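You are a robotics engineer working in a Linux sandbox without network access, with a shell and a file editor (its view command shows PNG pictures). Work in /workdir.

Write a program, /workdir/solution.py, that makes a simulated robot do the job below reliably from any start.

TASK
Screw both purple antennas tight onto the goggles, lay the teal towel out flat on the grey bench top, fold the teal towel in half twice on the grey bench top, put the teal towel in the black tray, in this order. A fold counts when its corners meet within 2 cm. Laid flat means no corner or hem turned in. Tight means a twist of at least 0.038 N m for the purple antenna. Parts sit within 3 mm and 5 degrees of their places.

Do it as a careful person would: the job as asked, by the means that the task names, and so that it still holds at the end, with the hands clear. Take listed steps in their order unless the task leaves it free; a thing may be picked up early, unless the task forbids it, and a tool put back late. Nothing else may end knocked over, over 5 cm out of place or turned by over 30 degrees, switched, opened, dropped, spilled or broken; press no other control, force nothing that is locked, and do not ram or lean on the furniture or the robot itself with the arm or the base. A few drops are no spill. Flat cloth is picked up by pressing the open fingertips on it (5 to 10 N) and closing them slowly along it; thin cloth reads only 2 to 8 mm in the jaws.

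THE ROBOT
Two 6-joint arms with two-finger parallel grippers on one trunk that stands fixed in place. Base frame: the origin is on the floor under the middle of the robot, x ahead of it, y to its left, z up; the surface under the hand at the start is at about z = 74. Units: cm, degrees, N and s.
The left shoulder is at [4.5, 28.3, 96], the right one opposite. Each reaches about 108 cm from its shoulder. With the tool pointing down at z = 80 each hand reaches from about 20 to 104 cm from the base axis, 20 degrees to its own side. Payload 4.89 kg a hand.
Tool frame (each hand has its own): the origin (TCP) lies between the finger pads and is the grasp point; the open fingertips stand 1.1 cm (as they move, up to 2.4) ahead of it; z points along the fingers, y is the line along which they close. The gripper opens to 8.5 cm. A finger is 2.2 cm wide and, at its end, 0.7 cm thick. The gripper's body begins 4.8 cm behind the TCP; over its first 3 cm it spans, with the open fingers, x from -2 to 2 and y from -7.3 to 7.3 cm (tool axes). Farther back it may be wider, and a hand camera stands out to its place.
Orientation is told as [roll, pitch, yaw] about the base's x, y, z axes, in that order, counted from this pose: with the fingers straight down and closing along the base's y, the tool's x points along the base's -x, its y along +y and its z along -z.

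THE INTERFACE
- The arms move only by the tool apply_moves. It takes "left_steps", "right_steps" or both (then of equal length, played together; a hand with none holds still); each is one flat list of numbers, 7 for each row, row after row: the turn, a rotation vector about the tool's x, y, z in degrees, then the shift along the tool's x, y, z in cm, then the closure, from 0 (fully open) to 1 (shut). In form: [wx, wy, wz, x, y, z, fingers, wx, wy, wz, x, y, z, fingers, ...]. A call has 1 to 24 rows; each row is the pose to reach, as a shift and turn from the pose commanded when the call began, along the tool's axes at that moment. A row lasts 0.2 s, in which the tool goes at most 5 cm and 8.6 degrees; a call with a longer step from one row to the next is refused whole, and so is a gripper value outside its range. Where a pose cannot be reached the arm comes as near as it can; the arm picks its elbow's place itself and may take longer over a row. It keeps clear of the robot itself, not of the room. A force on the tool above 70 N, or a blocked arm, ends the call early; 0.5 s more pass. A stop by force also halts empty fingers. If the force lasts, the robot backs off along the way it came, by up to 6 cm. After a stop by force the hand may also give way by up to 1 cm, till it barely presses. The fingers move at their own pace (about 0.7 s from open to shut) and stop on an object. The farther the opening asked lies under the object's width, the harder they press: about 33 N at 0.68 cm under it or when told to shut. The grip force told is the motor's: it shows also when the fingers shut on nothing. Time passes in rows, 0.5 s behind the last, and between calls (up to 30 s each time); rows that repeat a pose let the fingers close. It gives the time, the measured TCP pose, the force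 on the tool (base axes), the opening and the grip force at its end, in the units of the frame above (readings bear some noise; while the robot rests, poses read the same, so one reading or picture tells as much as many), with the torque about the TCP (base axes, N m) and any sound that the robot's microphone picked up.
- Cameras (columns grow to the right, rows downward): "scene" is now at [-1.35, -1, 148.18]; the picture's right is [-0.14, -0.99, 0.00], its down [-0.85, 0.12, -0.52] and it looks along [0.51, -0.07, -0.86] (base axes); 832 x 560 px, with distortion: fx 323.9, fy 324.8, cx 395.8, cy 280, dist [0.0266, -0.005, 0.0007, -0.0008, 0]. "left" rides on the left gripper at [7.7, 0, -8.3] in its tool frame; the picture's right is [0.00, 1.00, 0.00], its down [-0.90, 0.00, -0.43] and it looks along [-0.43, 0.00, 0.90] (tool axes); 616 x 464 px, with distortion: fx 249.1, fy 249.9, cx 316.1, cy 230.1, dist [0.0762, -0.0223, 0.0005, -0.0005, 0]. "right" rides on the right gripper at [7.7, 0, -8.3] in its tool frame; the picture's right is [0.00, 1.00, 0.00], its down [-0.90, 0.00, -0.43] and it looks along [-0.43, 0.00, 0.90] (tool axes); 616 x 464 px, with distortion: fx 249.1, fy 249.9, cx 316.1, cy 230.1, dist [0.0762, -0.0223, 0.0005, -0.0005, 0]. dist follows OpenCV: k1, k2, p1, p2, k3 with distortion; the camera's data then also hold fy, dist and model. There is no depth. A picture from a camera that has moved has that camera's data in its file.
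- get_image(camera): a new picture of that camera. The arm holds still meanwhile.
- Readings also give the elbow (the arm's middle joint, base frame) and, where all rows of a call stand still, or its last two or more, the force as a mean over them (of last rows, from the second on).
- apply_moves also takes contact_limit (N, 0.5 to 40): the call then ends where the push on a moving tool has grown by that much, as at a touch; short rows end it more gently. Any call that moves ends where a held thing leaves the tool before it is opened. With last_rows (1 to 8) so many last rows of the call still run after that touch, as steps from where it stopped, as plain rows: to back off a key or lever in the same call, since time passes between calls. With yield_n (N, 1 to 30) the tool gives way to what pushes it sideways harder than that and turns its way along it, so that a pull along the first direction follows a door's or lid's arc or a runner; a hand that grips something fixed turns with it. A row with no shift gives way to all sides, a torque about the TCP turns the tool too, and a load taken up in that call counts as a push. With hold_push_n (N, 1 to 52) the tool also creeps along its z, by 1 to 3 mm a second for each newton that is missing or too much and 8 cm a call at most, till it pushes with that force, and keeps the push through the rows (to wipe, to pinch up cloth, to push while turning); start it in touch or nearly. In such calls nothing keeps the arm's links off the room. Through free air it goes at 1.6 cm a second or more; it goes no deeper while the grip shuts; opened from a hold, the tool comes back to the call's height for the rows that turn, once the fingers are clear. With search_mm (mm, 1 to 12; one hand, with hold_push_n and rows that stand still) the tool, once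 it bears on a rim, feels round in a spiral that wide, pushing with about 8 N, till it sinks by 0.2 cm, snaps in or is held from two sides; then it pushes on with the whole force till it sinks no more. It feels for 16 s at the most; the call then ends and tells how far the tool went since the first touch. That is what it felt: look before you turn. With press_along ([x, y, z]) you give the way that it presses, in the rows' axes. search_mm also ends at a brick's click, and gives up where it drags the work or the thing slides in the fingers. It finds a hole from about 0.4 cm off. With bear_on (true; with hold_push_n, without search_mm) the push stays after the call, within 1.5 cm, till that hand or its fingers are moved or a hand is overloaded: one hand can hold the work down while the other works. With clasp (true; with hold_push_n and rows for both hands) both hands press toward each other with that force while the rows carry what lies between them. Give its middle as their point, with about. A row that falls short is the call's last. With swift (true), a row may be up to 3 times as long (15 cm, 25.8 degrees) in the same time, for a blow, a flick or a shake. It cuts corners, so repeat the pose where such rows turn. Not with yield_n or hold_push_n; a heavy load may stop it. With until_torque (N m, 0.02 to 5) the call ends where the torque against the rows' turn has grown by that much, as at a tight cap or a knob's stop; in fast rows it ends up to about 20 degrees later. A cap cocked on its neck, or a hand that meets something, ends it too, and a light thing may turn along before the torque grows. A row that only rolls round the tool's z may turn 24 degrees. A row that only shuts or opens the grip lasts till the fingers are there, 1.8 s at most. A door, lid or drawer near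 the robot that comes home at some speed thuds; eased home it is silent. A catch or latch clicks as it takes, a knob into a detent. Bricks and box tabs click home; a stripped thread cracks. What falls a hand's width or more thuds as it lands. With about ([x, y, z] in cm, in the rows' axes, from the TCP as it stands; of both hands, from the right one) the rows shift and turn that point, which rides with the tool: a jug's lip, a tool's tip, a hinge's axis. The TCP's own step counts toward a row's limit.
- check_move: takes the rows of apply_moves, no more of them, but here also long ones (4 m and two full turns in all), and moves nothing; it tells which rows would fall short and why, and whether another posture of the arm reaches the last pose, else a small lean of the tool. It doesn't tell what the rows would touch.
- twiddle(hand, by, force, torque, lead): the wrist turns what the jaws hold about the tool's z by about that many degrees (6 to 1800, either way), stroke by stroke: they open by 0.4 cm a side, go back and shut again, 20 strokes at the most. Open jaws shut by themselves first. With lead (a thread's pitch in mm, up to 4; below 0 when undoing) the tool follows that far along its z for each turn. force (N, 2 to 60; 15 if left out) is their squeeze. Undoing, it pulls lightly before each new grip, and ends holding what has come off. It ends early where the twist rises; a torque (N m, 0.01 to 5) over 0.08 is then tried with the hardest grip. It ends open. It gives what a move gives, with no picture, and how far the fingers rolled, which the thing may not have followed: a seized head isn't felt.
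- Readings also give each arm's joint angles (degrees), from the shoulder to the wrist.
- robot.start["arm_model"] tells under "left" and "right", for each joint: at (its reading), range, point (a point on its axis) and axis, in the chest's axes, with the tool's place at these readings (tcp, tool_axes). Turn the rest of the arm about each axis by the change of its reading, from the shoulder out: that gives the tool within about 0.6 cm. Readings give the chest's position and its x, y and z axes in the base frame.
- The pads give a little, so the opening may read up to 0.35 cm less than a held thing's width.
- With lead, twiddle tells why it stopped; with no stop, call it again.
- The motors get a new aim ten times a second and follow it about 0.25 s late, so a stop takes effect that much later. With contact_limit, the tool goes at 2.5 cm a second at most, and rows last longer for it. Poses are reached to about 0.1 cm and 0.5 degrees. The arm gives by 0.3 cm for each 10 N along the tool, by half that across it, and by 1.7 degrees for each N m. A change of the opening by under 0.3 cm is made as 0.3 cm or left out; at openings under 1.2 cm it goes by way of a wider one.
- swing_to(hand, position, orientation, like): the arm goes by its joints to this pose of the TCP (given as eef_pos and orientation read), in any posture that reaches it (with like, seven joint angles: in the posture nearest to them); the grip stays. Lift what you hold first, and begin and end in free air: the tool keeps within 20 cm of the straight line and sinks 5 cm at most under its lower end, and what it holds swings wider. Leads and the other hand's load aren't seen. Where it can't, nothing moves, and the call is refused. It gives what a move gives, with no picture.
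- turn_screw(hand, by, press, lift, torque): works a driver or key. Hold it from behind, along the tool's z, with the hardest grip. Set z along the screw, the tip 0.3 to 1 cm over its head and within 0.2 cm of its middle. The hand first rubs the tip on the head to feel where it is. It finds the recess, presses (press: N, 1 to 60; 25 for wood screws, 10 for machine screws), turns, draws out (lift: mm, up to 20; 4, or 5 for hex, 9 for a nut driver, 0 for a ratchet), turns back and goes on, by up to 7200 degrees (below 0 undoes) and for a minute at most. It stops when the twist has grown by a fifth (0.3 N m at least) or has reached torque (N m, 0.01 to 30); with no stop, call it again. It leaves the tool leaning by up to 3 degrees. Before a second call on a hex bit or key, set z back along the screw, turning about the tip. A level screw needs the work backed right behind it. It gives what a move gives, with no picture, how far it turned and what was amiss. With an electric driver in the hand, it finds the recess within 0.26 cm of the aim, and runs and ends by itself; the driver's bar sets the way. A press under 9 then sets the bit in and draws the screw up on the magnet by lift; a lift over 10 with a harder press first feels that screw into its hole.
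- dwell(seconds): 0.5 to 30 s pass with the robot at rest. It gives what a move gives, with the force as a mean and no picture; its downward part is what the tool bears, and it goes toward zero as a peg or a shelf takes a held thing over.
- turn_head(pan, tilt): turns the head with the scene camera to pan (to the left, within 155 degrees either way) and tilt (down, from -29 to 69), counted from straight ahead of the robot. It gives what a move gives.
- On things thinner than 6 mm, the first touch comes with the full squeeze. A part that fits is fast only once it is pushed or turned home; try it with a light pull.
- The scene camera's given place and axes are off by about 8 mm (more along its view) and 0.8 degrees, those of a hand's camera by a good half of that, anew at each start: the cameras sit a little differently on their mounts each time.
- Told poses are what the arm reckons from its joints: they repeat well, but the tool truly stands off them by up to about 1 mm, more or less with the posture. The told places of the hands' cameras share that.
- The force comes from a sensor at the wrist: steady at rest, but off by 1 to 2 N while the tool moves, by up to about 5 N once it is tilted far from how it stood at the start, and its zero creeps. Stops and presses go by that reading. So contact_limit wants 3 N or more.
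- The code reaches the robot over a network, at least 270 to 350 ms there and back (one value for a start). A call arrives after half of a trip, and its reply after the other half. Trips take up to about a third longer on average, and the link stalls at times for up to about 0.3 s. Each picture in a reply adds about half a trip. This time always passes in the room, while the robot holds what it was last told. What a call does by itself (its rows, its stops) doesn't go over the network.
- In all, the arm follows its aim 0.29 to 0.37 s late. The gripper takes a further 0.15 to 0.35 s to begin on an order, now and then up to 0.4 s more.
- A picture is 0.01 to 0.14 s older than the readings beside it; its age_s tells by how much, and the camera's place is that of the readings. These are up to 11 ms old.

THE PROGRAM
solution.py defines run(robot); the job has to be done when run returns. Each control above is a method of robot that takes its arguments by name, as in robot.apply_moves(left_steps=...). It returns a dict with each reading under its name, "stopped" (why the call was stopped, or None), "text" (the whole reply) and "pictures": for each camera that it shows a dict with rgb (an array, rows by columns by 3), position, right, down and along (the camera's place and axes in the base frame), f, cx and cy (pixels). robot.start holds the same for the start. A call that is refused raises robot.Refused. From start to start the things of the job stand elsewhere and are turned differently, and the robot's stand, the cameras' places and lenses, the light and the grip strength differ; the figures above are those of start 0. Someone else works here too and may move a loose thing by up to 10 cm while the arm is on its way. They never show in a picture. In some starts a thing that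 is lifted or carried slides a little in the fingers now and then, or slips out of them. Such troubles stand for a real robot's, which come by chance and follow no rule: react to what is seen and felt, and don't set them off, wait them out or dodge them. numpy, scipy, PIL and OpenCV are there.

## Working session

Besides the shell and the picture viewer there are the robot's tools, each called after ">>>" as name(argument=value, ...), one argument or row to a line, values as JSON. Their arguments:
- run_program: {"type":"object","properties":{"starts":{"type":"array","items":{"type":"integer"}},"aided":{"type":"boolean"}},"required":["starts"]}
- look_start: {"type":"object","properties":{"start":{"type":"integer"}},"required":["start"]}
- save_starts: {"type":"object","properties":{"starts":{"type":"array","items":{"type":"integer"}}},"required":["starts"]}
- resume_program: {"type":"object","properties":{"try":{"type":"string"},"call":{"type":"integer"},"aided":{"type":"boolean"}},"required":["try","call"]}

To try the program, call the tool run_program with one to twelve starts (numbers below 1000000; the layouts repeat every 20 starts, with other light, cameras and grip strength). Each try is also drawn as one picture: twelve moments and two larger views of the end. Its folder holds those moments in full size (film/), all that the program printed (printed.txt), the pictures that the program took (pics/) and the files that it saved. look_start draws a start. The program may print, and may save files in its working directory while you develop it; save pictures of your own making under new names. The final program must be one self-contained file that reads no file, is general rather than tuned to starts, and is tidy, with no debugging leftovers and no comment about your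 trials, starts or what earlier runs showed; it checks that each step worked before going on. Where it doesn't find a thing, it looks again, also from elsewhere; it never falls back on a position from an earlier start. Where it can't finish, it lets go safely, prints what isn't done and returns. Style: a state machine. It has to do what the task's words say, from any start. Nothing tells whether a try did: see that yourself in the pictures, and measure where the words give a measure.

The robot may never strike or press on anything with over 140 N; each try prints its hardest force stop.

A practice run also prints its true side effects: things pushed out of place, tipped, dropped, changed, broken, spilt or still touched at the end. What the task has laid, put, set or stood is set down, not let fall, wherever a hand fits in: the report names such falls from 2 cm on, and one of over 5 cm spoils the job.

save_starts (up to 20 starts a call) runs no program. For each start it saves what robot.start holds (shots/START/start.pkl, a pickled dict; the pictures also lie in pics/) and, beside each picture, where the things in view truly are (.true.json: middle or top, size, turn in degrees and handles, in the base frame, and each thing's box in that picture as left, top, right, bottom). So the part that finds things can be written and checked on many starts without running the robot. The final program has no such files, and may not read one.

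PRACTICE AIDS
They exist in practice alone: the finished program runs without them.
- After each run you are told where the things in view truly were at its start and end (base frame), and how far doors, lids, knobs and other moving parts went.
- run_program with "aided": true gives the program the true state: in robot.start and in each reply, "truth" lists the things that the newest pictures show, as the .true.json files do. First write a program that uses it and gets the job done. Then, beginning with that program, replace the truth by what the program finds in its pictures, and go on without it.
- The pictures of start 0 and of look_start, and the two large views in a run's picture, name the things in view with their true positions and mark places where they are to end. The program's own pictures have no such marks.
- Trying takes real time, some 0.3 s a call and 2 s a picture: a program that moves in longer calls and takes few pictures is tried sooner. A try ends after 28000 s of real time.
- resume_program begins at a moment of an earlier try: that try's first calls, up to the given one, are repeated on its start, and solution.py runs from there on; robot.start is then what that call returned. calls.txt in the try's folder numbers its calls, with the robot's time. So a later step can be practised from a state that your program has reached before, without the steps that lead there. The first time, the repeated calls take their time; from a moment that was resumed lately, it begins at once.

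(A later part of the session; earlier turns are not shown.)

```bash
cd /workdir; ls; ls runs | tail -15; wc -l src/*; for f in runs/073_start*/log.txt; do echo "== $f"; grep -E "^(GAP|SETBACK|STOP the arm)" $f | cut -c1-220 | head -30; done
```

```text
__pycache__
dev
pics
runs
shots
solution.py
src
start0
v
072_start217
072_start218
072_start219
073_start300
073_start301
073_start302
073_start303
073_start304
073_start305
073_start306
073_start307
073_start312
073_start315
073_start316
073_start319
   93 src/a_head.py
  158 src/b_view.py
  176 src/c_arms.py
  211 src/d_cloth.py
  168 src/e_site.py
  300 src/f_antenna.py
  506 src/g_towel.py
  217 src/h_main.py
 1829 total
== runs/073_start300/log.txt
GAP left 2 views 9 tips 1 est 0.00 true 1.84 t 193.5
GAP left 4 views 9 tips 3 est 0.76 true 1.03 t 250.7
GAP right 4 views 8 tips 3 est 1.73 true 1.72 t 319.4
== runs/073_start301/log.txt
GAP left 2 views 9 tips 2 est 1.55 true 1.60 t 313.2
GAP left 4 views 9 tips 3 est 1.73 true 1.63 t 372.8
GAP right 4 views 9 tips 3 est 0.78 true 1.30 t 449.6
== runs/073_start302/log.txt
GAP left 2 views 9 tips 1 est 0.00 true 1.50 t 219.5
GAP left 4 views 9 tips 2 est 0.90 true 3.21 t 278.8
GAP right 4 views 9 tips 3 est 2.47 true 2.90 t 353.8
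SETBACK a move was stopped: stopped in row 12 (left hand): the held thing left the tool; the commanded pose is now the measured one t 447.1 [52.79, 35.46, 108.19] [0.2, 0.1, -42.9] F [1.0, 0.1, 0.4] w 0.00 gf 30.7 stoppe
SETBACK a corner of the towel is not where it was t 460.6 [61.0, 33.95, 87.05] [0.1, 0.2, -27.0] F [0.9, -0.2, 0.8] w 6.85 gf 0.1  t 460.6 [45.01, -29.0, 103.97] [0.0, 0.1, 0.1] F [0.8, -0.3, -0.5] w 8.53 gf 0.1  [([64.6
SETBACK a corner of the towel is not where it was t 551.5 [55.93, 46.84, 86.98] [0.0, 0.1, -95.8] F [0.8, 0.2, 0.7] w 5.36 gf 0.1  t 551.5 [45.06, -28.95, 103.93] [-0.2, 0.2, 0.0] F [0.9, -0.4, 0.0] w 8.48 gf 0.0  [([64.
GAP left 2 views 9 tips 1 est 0.00 true 2.04 t 827.2
GAP left 4 views 9 tips 3 est 1.15 true 1.42 t 887.1
GAP right 4 views 9 tips 4 est 1.72 true 1.77 t 961.8
== runs/073_start303/log.txt
GAP left 2 views 9 tips 2 est 1.65 true 1.73 t 267.0
GAP left 4 views 9 tips 3 est 0.73 true 0.64 t 328.7
GAP left 2 views 9 tips 1 est 0.00 true 1.61 t 689.1
GAP left 4 views 9 tips 3 est 1.37 true 1.30 t 750.1
GAP left 2 views 9 tips 1 est 0.00 true 1.75 t 1067.6
GAP left 4 views 9 tips 3 est 0.68 true 0.81 t 1127.1
GAP right 4 views 9 tips 3 est 1.62 true 1.84 t 1200.5
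== runs/073_start304/log.txt
GAP left 2 views 9 tips 1 est 0.00 true 2.42 t 327.4
GAP left 4 views 9 tips 2 est 1.34 true 1.39 t 387.0
GAP left 2 views 9 tips 2 est 1.64 true 1.60 t 909.4
GAP left 4 views 9 tips 2 est 0.95 true 1.12 t 967.7
GAP right 4 views 9 tips 3 est 0.78 true 0.95 t 1050.1
== runs/073_start305/log.txt
GAP left 2 views 9 tips 1 est 0.00 true 2.02 t 378.8
GAP left 4 views 9 tips 2 est 0.78 true 1.03 t 435.2
GAP right 4 views 7 tips 4 est 3.65 true 2.12 t 502.4
GAP left 2 views 9 tips 1 est 0.00 true 2.00 t 754.7
GAP left 4 views 9 tips 2 est 0.89 true 1.41 t 811.8
GAP right 4 views 7 tips 2 est 0.72 true 1.30 t 881.0
== runs/073_start306/log.txt
GAP left 2 views 9 tips 1 est 0.00 true 1.84 t 202.2
GAP left 4 views 9 tips 3 est 1.38 true 1.32 t 264.0
GAP right 4 views 7 tips 4 est 2.82 true 1.17 t 337.3
STOP the arm fell short t: 354.1 | left_eef_pos: [39.99, 59.9, 104.12] | left_orientation: [0.0, 0.0, 0.0] | left_ft_force: [0.6, -0.4, 0.6] | left_torque: [0.06, 0.09, 0.03] | left_gripper_width: 8.5 | left_grasp_force:
SETBACK the towel is not in the fingers t 359.4 [39.99, 59.9, 104.13] [0.0, 0.0, 0.0] F [0.0, -0.6, 0.0] w 8.50 gf 0.1  t 359.4 [32.66, -40.56, 120.38] [-0.1, -0.3, -0.1] F [0.2, 0.8, -0.8] w 0.00 gf 29.5  [([56.4, -17.9
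STOP the arm fell short t: 371.1 | left_eef_pos: [36.86, -27.34, 110.64] | left_orientation: [-12.2, -6.1, 0.9] | left_ft_force: [4.0, 25.5, -4.0] | left_torque: [-1.04, 0.2, -0.02] | left_gripper_width: 8.19 | left_gras
SETBACK a move was stopped: the arm fell short t 371.1 [36.86, -27.34, 110.64] [-12.2, -6.1, 0.9] F [4.0, 25.5, -4.0] w 8.19 gf 0.0  t 371.1 [43.4, -33.74, 106.23] [3.4, 0.0, 3.0] F [-3.0, -24.3, 4.8] w 8.50 gf 0.1  [([5
STOP the arm fell short t: 375.9 | left_eef_pos: [36.65, -27.83, 111.03] | left_orientation: [-12.3, -6.1, 0.8] | left_ft_force: [0.2, 9.6, 3.6] | left_torque: [-0.63, 0.12, -0.12] | left_gripper_width: 4.93 | left_grasp
STOP the arm fell short t: 379.1 | left_eef_pos: [36.87, -27.42, 110.39] | left_orientation: [-11.9, -6.0, 0.7] | left_ft_force: [2.6, 23.9, -7.5] | left_torque: [-0.63, 0.13, -0.09] | left_gripper_width: 8.15 | left_gra
SETBACK a move was stopped: the arm fell short t 379.1 [36.87, -27.42, 110.39] [-11.9, -6.0, 0.7] F [2.6, 23.9, -7.5] w 8.15 gf 0.0  t 379.1 [43.43, -33.77, 106.37] [3.5, 0.3, 3.4] F [-2.5, -24.0, 8.2] w 8.50 gf 0.1  [([
STOP the arm fell short t: 384.1 | left_eef_pos: [36.65, -27.8, 111.01] | left_orientation: [-12.4, -6.1, 0.5] | left_ft_force: [0.5, 10.4, 3.0] | left_torque: [-0.7, 0.16, -0.16] | left_gripper_width: 5.0 | left_grasp_f
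STOP the arm fell short t: 387.3 | left_eef_pos: [36.86, -27.35, 110.38] | left_orientation: [-12.0, -5.9, 0.5] | left_ft_force: [3.1, 24.2, -7.4] | left_torque: [-0.74, 0.22, -0.1] | left_gripper_width: 8.12 | left_gras
SETBACK a move was stopped: the arm fell short t 387.3 [36.86, -27.35, 110.38] [-12.0, -5.9, 0.5] F [3.1, 24.2, -7.4] w 8.12 gf 0.1  t 387.3 [43.45, -33.76, 106.34] [3.3, 0.3, 3.4] F [-2.1, -23.4, 8.0] w 8.50 gf 0.0  [([
STOP the arm fell short t: 392.3 | left_eef_pos: [36.63, -27.8, 111.05] | left_orientation: [-12.6, -6.1, 0.6] | left_ft_force: [0.3, 9.3, 4.2] | left_torque: [-0.63, 0.21, -0.18] | left_gripper_width: 4.97 | left_grasp_
STOP the arm fell short t: 395.4 | left_eef_pos: [36.82, -27.38, 110.43] | left_orientation: [-12.1, -6.1, 0.8] | left_ft_force: [2.5, 24.4, -6.6] | left_torque: [-0.79, 0.17, -0.08] | left_gripper_width: 8.15 | left_gra
SETBACK a move was stopped: the arm fell short t 395.4 [36.82, -27.38, 110.43] [-12.1, -6.1, 0.8] F [2.5, 24.4, -6.6] w 8.15 gf 0.1  t 395.4 [43.47, -33.75, 106.35] [3.5, 0.3, 3.3] F [-1.8, -23.4, 7.6] w 8.50 gf 0.0  [([
STOP the arm fell short t: 400.4 | left_eef_pos: [36.64, -27.78, 111.03] | left_orientation: [-12.6, -6.2, 0.6] | left_ft_force: [-0.5, 9.0, 4.0] | left_torque: [-0.61, 0.1, -0.15] | left_gripper_width: 4.93 | left_grasp
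STOP the arm fell short t: 403.6 | left_eef_pos: [36.85, -27.36, 110.4] | left_orientation: [-12.2, -6.1, 0.6] | left_ft_force: [3.6, 24.2, -6.9] | left_torque: [-0.78, 0.23, -0.08] | left_gripper_width: 8.15 | left_gras
SETBACK a move was stopped: the arm fell short t 403.6 [36.85, -27.36, 110.4] [-12.2, -6.1, 0.6] F [3.6, 24.2, -6.9] w 8.15 gf 0.0  t 403.6 [43.48, -33.77, 106.4] [3.2, 0.3, 3.3] F [-1.8, -23.4, 8.0] w 8.50 gf 0.0  [([56
STOP the arm fell short t: 408.7 | left_eef_pos: [36.63, -27.83, 110.96] | left_orientation: [-12.2, -6.2, 0.3] | left_ft_force: [-1.2, 9.7, 3.7] | left_torque: [-0.67, 0.09, -0.17] | left_gripper_width: 5.0 | left_grasp
STOP the arm fell short t: 411.9 | left_eef_pos: [36.77, -27.36, 110.36] | left_orientation: [-12.1, -6.1, 0.6] | left_ft_force: [2.6, 24.2, -7.7] | left_torque: [-0.66, 0.2, -0.21] | left_gripper_width: 8.12 | left_gras
SETBACK a move was stopped: the arm fell short t 411.9 [36.77, -27.36, 110.36] [-12.1, -6.1, 0.6] F [2.6, 24.2, -7.7] w 8.12 gf 0.0  t 411.9 [43.42, -33.8, 106.41] [3.3, 0.5, 3.1] F [-1.7, -23.2, 8.7] w 8.50 gf 0.1  [([5
STOP the arm fell short t: 416.9 | left_eef_pos: [36.63, -27.86, 111.01] | left_orientation: [-12.5, -6.3, 0.3] | left_ft_force: [-1.2, 10.2, 2.7] | left_torque: [-0.68, 0.08, -0.19] | left_gripper_width: 4.97 | left_gra
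STOP the arm fell short t: 420.1 | left_eef_pos: [36.82, -27.4, 110.39] | left_orientation: [-12.1, -6.2, 0.7] | left_ft_force: [2.9, 24.8, -7.4] | left_torque: [-0.69, 0.21, -0.14] | left_gripper_width: 8.12 | left_gras
SETBACK a move was stopped: the arm fell short t 420.1 [36.82, -27.4, 110.39] [-12.1, -6.2, 0.7] F [2.9, 24.8, -7.4] w 8.12 gf 0.1  t 420.1 [43.47, -33.74, 106.42] [3.5, 0.4, 3.4] F [-2.0, -23.9, 7.9] w 8.50 gf 0.0  [([5
STOP the arm fell short t: 425.2 | left_eef_pos: [36.63, -27.77, 110.98] | left_orientation: [-12.5, -6.4, 0.5] | left_ft_force: [-0.2, 9.5, 3.4] | left_torque: [-0.57, 0.1, -0.18] | left_gripper_width: 4.97 | left_grasp
STOP the arm fell short t: 428.3 | left_eef_pos: [36.79, -27.38, 110.36] | left_orientation: [-12.0, -5.9, 0.7] | left_ft_force: [1.7, 24.2, -7.7] | left_torque: [-0.69, 0.15, -0.21] | left_gripper_width: 8.15 | left_gra
SETBACK a move was stopped: the arm fell short t 428.3 [36.79, -27.38, 110.36] [-12.0, -5.9, 0.7] F [1.7, 24.2, -7.7] w 8.15 gf 0.1  t 428.3 [43.43, -33.76, 106.41] [3.3, 0.4, 3.4] F [-1.0, -23.2, 8.9] w 8.50 gf 0.1  [([
STOP the arm fell short t: 433.4 | left_eef_pos: [36.65, -27.8, 111.05] | left_orientation: [-12.6, -6.5, 0.5] | left_ft_force: [-0.5, 9.7, 3.6] | left_torque: [-0.66, 0.07, -0.14] | left_gripper_width: 5.0 | left_grasp_
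STOP the arm fell short t: 436.5 | left_eef_pos: [36.81, -27.37, 110.42] | left_orientation: [-12.2, -6.0, 0.8] | left_ft_force: [1.9, 24.9, -7.1] | left_torque: [-0.8, 0.12, -0.15] | left_gripper_width: 8.12 | left_gras
== runs/073_start307/log.txt
GAP left 2 views 9 tips 2 est 1.71 true 1.70 t 205.2
GAP left 4 views 9 tips 4 est 1.78 true 1.73 t 262.9
GAP right 4 views 9 tips 4 est 4.53 true 4.53 t 338.7
SETBACK a corner of the towel is not where it was t 531.9 [35.5, 50.04, 87.03] [0.3, 0.0, -59.3] F [0.8, -0.3, -0.4] w 4.96 gf 0.1  t 531.9 [37.15, 4.79, 86.9] [-0.3, 0.3, 59.5] F [0.5, -1.0, -0.9] w 5.04 gf 0.1  [([61.2
GAP left 2 views 9 tips 2 est 1.66 true 1.50 t 723.0
GAP left 4 views 9 tips 3 est 0.89 true 0.71 t 781.2
GAP left 2 views 9 tips 1 est 0.00 true 1.70 t 1109.9
GAP left 4 views 9 tips 4 est 0.90 true 2.09 t 1167.8
GAP right 4 views 9 tips 3 est 0.86 true 0.78 t 1244.0
== runs/073_start312/log.txt
GAP left 2 views 9 tips 2 est 1.76 true 1.71 t 282.2
GAP left 4 views 9 tips 4 est 2.34 true 2.22 t 339.9
GAP left 2 views 9 tips 1 est 0.00 true 1.73 t 769.9
GAP left 4 views 9 tips 2 est 1.30 true 1.06 t 829.3
GAP right 4 views 8 tips 2 est 0.54 true 1.30 t 900.4
== runs/073_start315/log.txt
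GAP left 2 views 9 tips 1 est 0.00 true 1.04 t 331.6
GAP left 4 views 9 tips 2 est 0.35 true 2.45 t 391.0
GAP right 4 views 8 tips 3 est 1.47 true 2.12 t 463.2
== runs/073_start316/log.txt
GAP left 2 views 9 tips 2 est 1.66 true 1.70 t 204.7
GAP left 4 views 9 tips 2 est 0.89 true 1.10 t 265.2
GAP right 4 views 9 tips 4 est 2.19 true 2.26 t 340.0
SETBACK a corner of the towel is not where it was t 431.9 [61.35, 30.81, 86.93] [-0.1, 0.0, -52.3] F [0.3, 0.1, 0.2] w 5.43 gf 0.0  t 431.9 [45.02, -42.06, 103.76] [0.0, 0.0, 0.0] F [-0.2, -0.5, 0.6] w 8.51 gf 0.1  [([56
GAP left 2 views 9 tips 1 est 0.00 true 1.60 t 1095.3
GAP left 4 views 9 tips 2 est 0.73 true 1.21 t 1155.7
GAP right 4 views 9 tips 4 est 0.89 true 0.76 t 1238.3
== runs/073_start319/log.txt
GAP left 2 views 9 tips 2 est 1.34 true 1.36 t 204.5
GAP left 4 views 9 tips 1 est 0.00 true 2.65 t 260.9
GAP right 4 views 9 tips 3 est 1.55 true 1.63 t 334.7
```

```bash
cd /workdir; cat src/h_main.py src/c_arms.py
```

```text
# ---------------------------------------------------------------- the job

STEPS = ("screw the antennas on", "lay the towel flat", "fold the towel twice", "put the towel in the tray")


class Job:
    """The state machine. Each state is a method that returns the next state, the last one None."""

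    MOST_STATES, MOST_SETBACKS, MOST_REFOLDS = 160, 16, 6

    def __init__(self, robot):
        self.robot, self.arms = robot, Arms(robot)
        self.site = Site(self.arms)
        self.antennas, self.cloth = None, TowelWork(self.arms, self.site)
        self.undone = list(STEPS)
        self.antenna = self.place = self.stud = self.towel = None
        self.setbacks = self.misses = self.lays = self.bunches = self.folds = self.refolds = 0
        self.gap = np.inf

    def run(self):
        state = self.prepare
        for _ in range(self.MOST_STATES):
            log("STATE", state.__name__, "t %.0f" % self.arms.reading["t"])  # dev
            try:
                state = state()
            except (Setback, self.robot.Refused) as trouble:
                log("SETBACK", trouble, brief(self.arms, LEFT), brief(self.arms, RIGHT), ants(self.arms), tw(self.arms)); self.arms.view("scene")  # dev
                print("setback:", str(trouble)[:70])
                self.setbacks += 1
                state = self.recover if self.setbacks <= self.MOST_SETBACKS else None
            if state is None:
                break
        self.finish()

    def working_on_towel(self):
        return STEPS[0] not in self.undone

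    # Setting out, recovering and ending.

    def prepare(self):
        arms, site = self.arms, self.site
        for hand in HANDS:
            if not arms.calibrate(hand):
                arms.mount.pop(hand)
        arms.move(self.cloth.park(LEFT))
        site.survey()
        site.feel_top(site.free_spot())
        self.antennas = AntennaWork(arms, site)
        return self.choose_antenna

    def let_go(self):
        self.arms.rest(hands=HANDS)
        (self.antennas if self.antennas and not self.working_on_towel() else self.cloth).let_go()

    def recover(self):
        self.let_go()
        if self.antennas is None:
            return self.prepare
        if self.undone == [STEPS[3]]:
            self.arms.move(self.cloth.park(LEFT))
            return self.check_tray
        return self.inspect if self.working_on_towel() else self.survey

    def finish(self):
        try:
            self.let_go()
            self.arms.move({**self.cloth.park(LEFT), **self.cloth.park(RIGHT)})
        except (Setback, self.robot.Refused) as trouble:
            print("the hands could not be parked:", trouble)
        print("not done: " + ", ".join(self.undone) if self.undone else "the job is done")

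    # The antennas.

    def survey(self):
        self.site.survey()
        return self.choose_antenna

    def choose_antenna(self):
        site, goggles = self.site, self.site.goggles
        if self.stud is not None:
            self.stud = min(goggles.studs, key=lambda stud: norm(stud - self.stud))
            if not any(stud is self.stud for stud in goggles.bare):
                return self.take_seated
            self.stud = None
        if not goggles.bare:
            self.undone, self.misses = list(STEPS[1:]), 0
            self.place = site.teal.mean(axis=0) if len(site.teal) else self.cloth.lane()
            return self.inspect
        self.antennas.spot = site.free_spot()
        self.place = min(site.caps, key=lambda cap: norm(cap - self.antennas.spot), default=goggles.middle)
        return self.examine

    def examine(self):
        site, work = self.site, self.antennas
        self.antenna = work.examine(self.place, self.misses)
        if self.antenna is None:
            self.misses += 1
            self.place = site.search("a loose antenna", lambda view: min(
                find_caps(view, site.z, site.goggles), key=lambda cap: norm(cap - self.place), default=None), self.place, 26.0)
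            return self.survey if self.misses % 3 == 0 else self.examine
        if self.antenna.slope > 65.0:
            return self.seat
        return self.stand if work.ready_to_stand(self.antenna) else self.fetch

    def fetch(self):
        self.antennas.fetch(self.antenna, self.setbacks)
        self.place = self.antennas.spot
        return self.examine

    def stand(self):
        self.antennas.stand(self.antenna)
        self.place = self.antennas.spot
        return self.examine

    def seat(self):
        work = self.antennas
        foot = work.take_upright(self.antenna)
        rims = work.seen_in_hand(self.arms.view(RIGHT))
        self.stud = work.locate_stud(rims)
        work.seat(self.stud, foot, rims)
        return self.tighten

    def take_seated(self):
        self.antennas.take_upright(self.antennas.locate_seated(self.stud))
        return self.tighten

    def tighten(self):
        self.antennas.screw()
        self.stud = None
        return self.survey

    # The towel.

    def fold_will_do(self, hand, towel, toward, layers):
        """Whether a fold's corners meet; after many new beginnings a fold is taken as it is."""
        self.gap = self.cloth.corner_gap(hand, towel, toward, layers)
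        self.refolds += self.gap > FOLD_GAP
        return self.gap <= FOLD_GAP or self.refolds > self.MOST_REFOLDS

    def inspect(self):
        """See how far the towel has come; whatever is not as it should be is spread anew."""
        self.towel = towel = self.cloth.look(self.place)
        self.undone = list(STEPS[1:])
        if towel is None:
            return self.retrieve
        self.place = towel.middle
        seen(towel, self.folds)  # dev
        if self.folds == 2 and towel.lies_quartered() and self.fold_will_do(LEFT, towel, (-1.0, 1.0), 4):
            self.undone = list(STEPS[3:])
            return self.stow
        if self.folds >= 1 and towel.lies_halved() and self.fold_will_do(LEFT, towel, (-1.0, -1.0), 2):
            self.undone = list(STEPS[2:])
            return self.fold_again
        self.folds = 0
        if towel.lies_flat():
            self.undone = list(STEPS[2:])
            return self.fold_once
        return self.spread

    def retrieve(self):
        self.folds = self.lays = self.misses = 0
        self.cloth.retrieve(self.place)
        self.place = self.cloth.lane() - (0.0, 12.0)
        return self.inspect

    def spread(self):
        """Lay the towel by a long hem if one shows, else open it by a tip; after a miss try the next best way."""
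        cloth = self.cloth
        hem = self.towel.hem_to_lay_by(trust_folds=self.lays == 0) if self.lays < 3 else None
        ways = ([hem] if hem else []) + cloth.free_corners(self.towel)[:2]
        if self.misses >= len(ways):
            return self.retrieve
        way = ways[self.misses]
        self.place, self.lays, self.misses = cloth.lane(), self.lays + 1 if way is hem else 0, self.misses + 1
        if way is hem:
            cloth.lay_flat(*hem)
        else:
            cloth.open_heap(way)
        self.misses = 0
        return self.inspect

    def fold_once(self):
        strip = self.cloth.fold_once(self.towel, choosy=self.bunches < 2)
        if strip is None:
            self.place, self.bunches = self.cloth.lane(), self.bunches + 1
        else:
            self.place, self.folds, self.lays, self.bunches = strip, 1, 0, 0
        return self.inspect

    def fold_again(self):
        self.place = self.cloth.fold_again(self.towel) + (TOWEL_SHORT / 4, -TOWEL_LONG / 4)
        self.folds = 2
        return self.inspect

    def stow(self):
        self.cloth.stow(self.towel)
        return self.check_tray

    def check_tray(self):
        site = self.site
        site.find_tray_again()
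        towel = Towel.seen(self.arms.view(RIGHT), site.z + 1.5)
        if towel is None or norm(towel.middle - site.tray) > TRAY_LONG:
            return self.inspect
        seen(towel, "tray"); log("TRAY", (towel.middle - site.tray).round(1), site.in_tray(towel.ring))  # dev
        if (site.in_tray(towel.ring) and towel.lies_quartered(leeway=0.8)
                and self.fold_will_do(RIGHT, towel, -heading(site.tray_heading + 45.0), 4)):
            self.undone = [] if self.gap <= FOLD_GAP else [STEPS[2]]
            return None
        self.undone, self.place = list(STEPS[1:]), towel.middle
        return self.retrieve


def run(robot):
    Job(robot).run()


# ---------------------------------------------------------------- the arms

class Pose:
    """A place and attitude of a TCP, with the jaws' opening."""

    def __init__(self, position, axes, opening):
        self.position, self.axes, self.opening = np.array(position, float), axes, float(opening)

    def but(self, position=None, axes=None, opening=None, shift=(0, 0, 0)):
        return Pose((self.position if position is None else np.array(position, float)) + shift,
                    self.axes if axes is None else axes, self.opening if opening is None else opening)


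class Arms:
    """Moves the two hands between poses of the base frame and takes their pictures."""

    def __init__(self, robot):
        self.robot = robot
        self.reading = robot.dwell(seconds=0.5)
        self.aim = {hand: self.measured(hand) for hand in HANDS}
        self.mount = {}
        self.root = {hand: np.array([6.0, 42.0 * SIDE[hand], 0.0]) + self.reading["chest position"] for hand in HANDS}

    def measured(self, hand, opening=None):
        axes = Rotation.from_euler("xyz", self.reading[hand + "_orientation"], degrees=True).as_matrix()
        return Pose(self.reading[hand + "_eef_pos"], axes @ FINGERS_DOWN,
                    min(self.width(hand), JAW_MAX) if opening is None else opening)

    def width(self, hand):
        return self.reading[hand + "_gripper_width"]

    def holds(self, hand):
        return self.aim[hand].opening < 0.1 and self.width(hand) > 0.1

    def force(self, hand):
        return np.array(self.reading[hand + "_ft_force"], float)

    def yaw(self, hand):
        return split_attitude(self.aim[hand].axes)[0]

    def facing(self, hand, position):
        """The yaw at which the wrist stands in the middle of its range."""
        out = position[:2] - self.root[hand][:2]
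        return azimuth(out) + SIDE[hand] * np.degrees(np.arcsin(min(1.0, WRIST_OFFSET / norm(out))))

    def wrist_turn(self, hand, position, yaw):
        return wrap(yaw - self.facing(hand, position))

    def easier_yaw(self, hand, place, yaw, later_place=None, later_turn=0.0):
        """The yaw or its opposite, whichever leaves the wrist more room here and after a later turn."""
        swing = 0.0 if later_place is None else wrap(self.facing(hand, later_place) - self.facing(hand, place))

        def strain(choice):
            now = self.wrist_turn(hand, place, choice)
            return max(abs(now), abs(now + later_turn - swing))

        return min((yaw, yaw + 180.0), key=strain)

    def reaches(self, hand, position, axes=FINGERS_DOWN):
        wrist = position - HAND_LENGTH * axes[:, 2]
        across = at(heading(self.facing(hand, wrist) + 90.0), 0.0)
        wrist = wrist + WRIST_BACK * unit(np.cross(across, axes[:, 2])) + SIDE[hand] * WRIST_OFFSET * across
        return norm(wrist - self.root[hand]) < ARM_SPAN

    def cramped(self, hand, position, axes=FINGERS_DOWN):
        """By how much the wrist would stand too near the arm's root."""
        out = position - HAND_LENGTH * axes[:, 2] - self.root[hand]
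        return ARM_NEAR - 0.4 * max(out[2] - 7.0, 0.0) - norm(out[:2])

    def upright(self, hand, position, yaw, opening):
        """A pose with the fingers down, or leaning as little as the arm's reach demands."""
        position = np.array(position, float)
        cramped = self.cramped(hand, position)
        if cramped > 0:
            tilt = np.degrees(np.arcsin(min(cramped / HAND_LENGTH, 0.8)))
            return Pose(position, attitude(yaw, tilt, azimuth(self.root[hand] - position)), opening)
        for tilt in range(0, 65, 5):
            axes = attitude(yaw, tilt, self.facing(hand, position))
            if self.reaches(hand, position, axes):
                return Pose(position, axes, opening)
        raise Setback("a place is out of reach")

    def paths(self, goals, step, least=1):
        """Rows that lead the hands through their poses in step, the wrists staying within their range."""
        goals = {hand: goal if isinstance(goal, list) else [goal] for hand, goal in goals.items()}
        rows, last = {hand: [] for hand in goals}, dict(self.aim)
        for k in range(max(map(len, goals.values()))):
            legs, count = {}, least
            for hand, poses in goals.items():
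                goal = poses[min(k, len(poses) - 1)]
                start, end = self.coordinates(hand, last[hand]), self.coordinates(hand, goal)
                legs[hand], last[hand] = (start, end - start), goal
                shift, rotation = norm((end - start)[:3]), norm((end - start)[3:6])
                only_rolls = len(goals) == 1 and norm((end - start)[:5]) < 1e-6
                count = max(count, int(np.ceil(max(shift / step, rotation / (22.0 if only_rolls else 7.6)))))
            for hand, (start, change) in legs.items():
                for q in start + change * np.arange(1, count + 1)[:, None] / count:
                    lean = Rotation.from_rotvec([q[3], q[4], 0], degrees=True).as_matrix()
                    rows[hand].append(Pose(q[:3], lean @ attitude(q[5]), q[6] if least > 1 else last[hand].opening))
        return rows

    def coordinates(self, hand, pose):
        yaw, tilt = split_attitude(pose.axes)
        yaw = self.facing(hand, pose.position) + self.wrist_turn(hand, pose.position, yaw)
        return np.concatenate([pose.position, tilt[:2], [yaw, pose.opening]])

    def numbers(self, hand, rows):
        base, flat = self.aim[hand], []
        for row in rows:
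            flat += [*Rotation.from_matrix(base.axes.T @ row.axes).as_rotvec(degrees=True),
                     *(base.axes.T @ (row.position - base.position)), np.clip(1 - row.opening / JAW_MAX, 0, 1)]
        return [float(value) for value in flat]

    def note(self, reply, hands=()):
        """Take in a reply; the named hands are aimed anew at where they stand."""
        self.reading = reply
        for hand in hands:
            self.aim[hand] = self.measured(hand, self.aim[hand].opening)
        return reply

    def rest(self, seconds=0.5, hands=()):
        self.note(self.robot.dwell(seconds=seconds), hands)

    def miss(self, hand, pose):
        """How far the hand stands from a pose: cm, degrees."""
        now = self.measured(hand)
        return np.array([norm(now.position - pose.position),
                         np.degrees(Rotation.from_matrix(now.axes.T @ pose.axes).magnitude())])

    def play(self, rows, **options):
        """Play the hands' rows together; returns why they ended early, or None."""
        length = len(next(iter(rows.values())))
        size = int(np.ceil(length / np.ceil(length / 24)))
        for first in range(0, length, size):
            part = {hand: poses[first:first + size] for hand, poses in rows.items()}
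            steps = {hand + "_steps": self.numbers(hand, poses) for hand, poses in part.items()}
            self.reading = reply = self.robot.apply_moves(**steps, **options)
            self.aim.update({hand: poses[-1] for hand, poses in part.items()})
            stopped = reply["stopped"]
            if stopped or "hold_push_n" in options:
                self.note(reply, part)
            elif any(np.any(self.miss(hand, self.aim[hand]) > (1.2, 4.0)) for hand in part):
                self.note(reply, part)
                stopped = "the arm fell short"
            if stopped:
                log("STOP", stopped[:140], reply["text"][:0 if "left the tool" in stopped else 900].replace("\n", " | "))  # dev
                return stopped
        return None

    def move(self, goals, step=4.5):
        """Move through free air; goals maps each hand to a pose or a list of poses."""
        stopped = self.play(self.paths(goals, step))
        if stopped:
            raise Setback("a move was stopped: " + stopped)

    def touch(self, hand, depth, step=0.2):
        """Sink by this much at most; returns whether the hand met something."""
        return bool(self.play(self.paths({hand: self.aim[hand].but(shift=-depth * UP)}, step), contact_limit=3.0))

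    def jaws(self, openings, rows=1, **options):
        goals = {hand: self.aim[hand].but(opening=width) for hand, width in openings.items()}
        return self.play(self.paths(goals, 1.0, least=rows), **options)

    def view(self, camera):
        return View(self.robot.get_image(camera=camera)["pictures"][camera], self.mount.get(camera))

    def calibrate(self, hand):
        """Learn how the camera sits on the open hand; returns whether the pads showed well enough."""
        self.mount.pop(hand, None)
        self.rest()
        pose = self.measured(hand)
        self.mount[hand], agreement = fit_mount(self.view(hand), pose.position, pose.axes, self.width(hand))
        log("mount", hand, self.mount[hand].round(2), agreement)  # dev
        return agreement > 0.35
```

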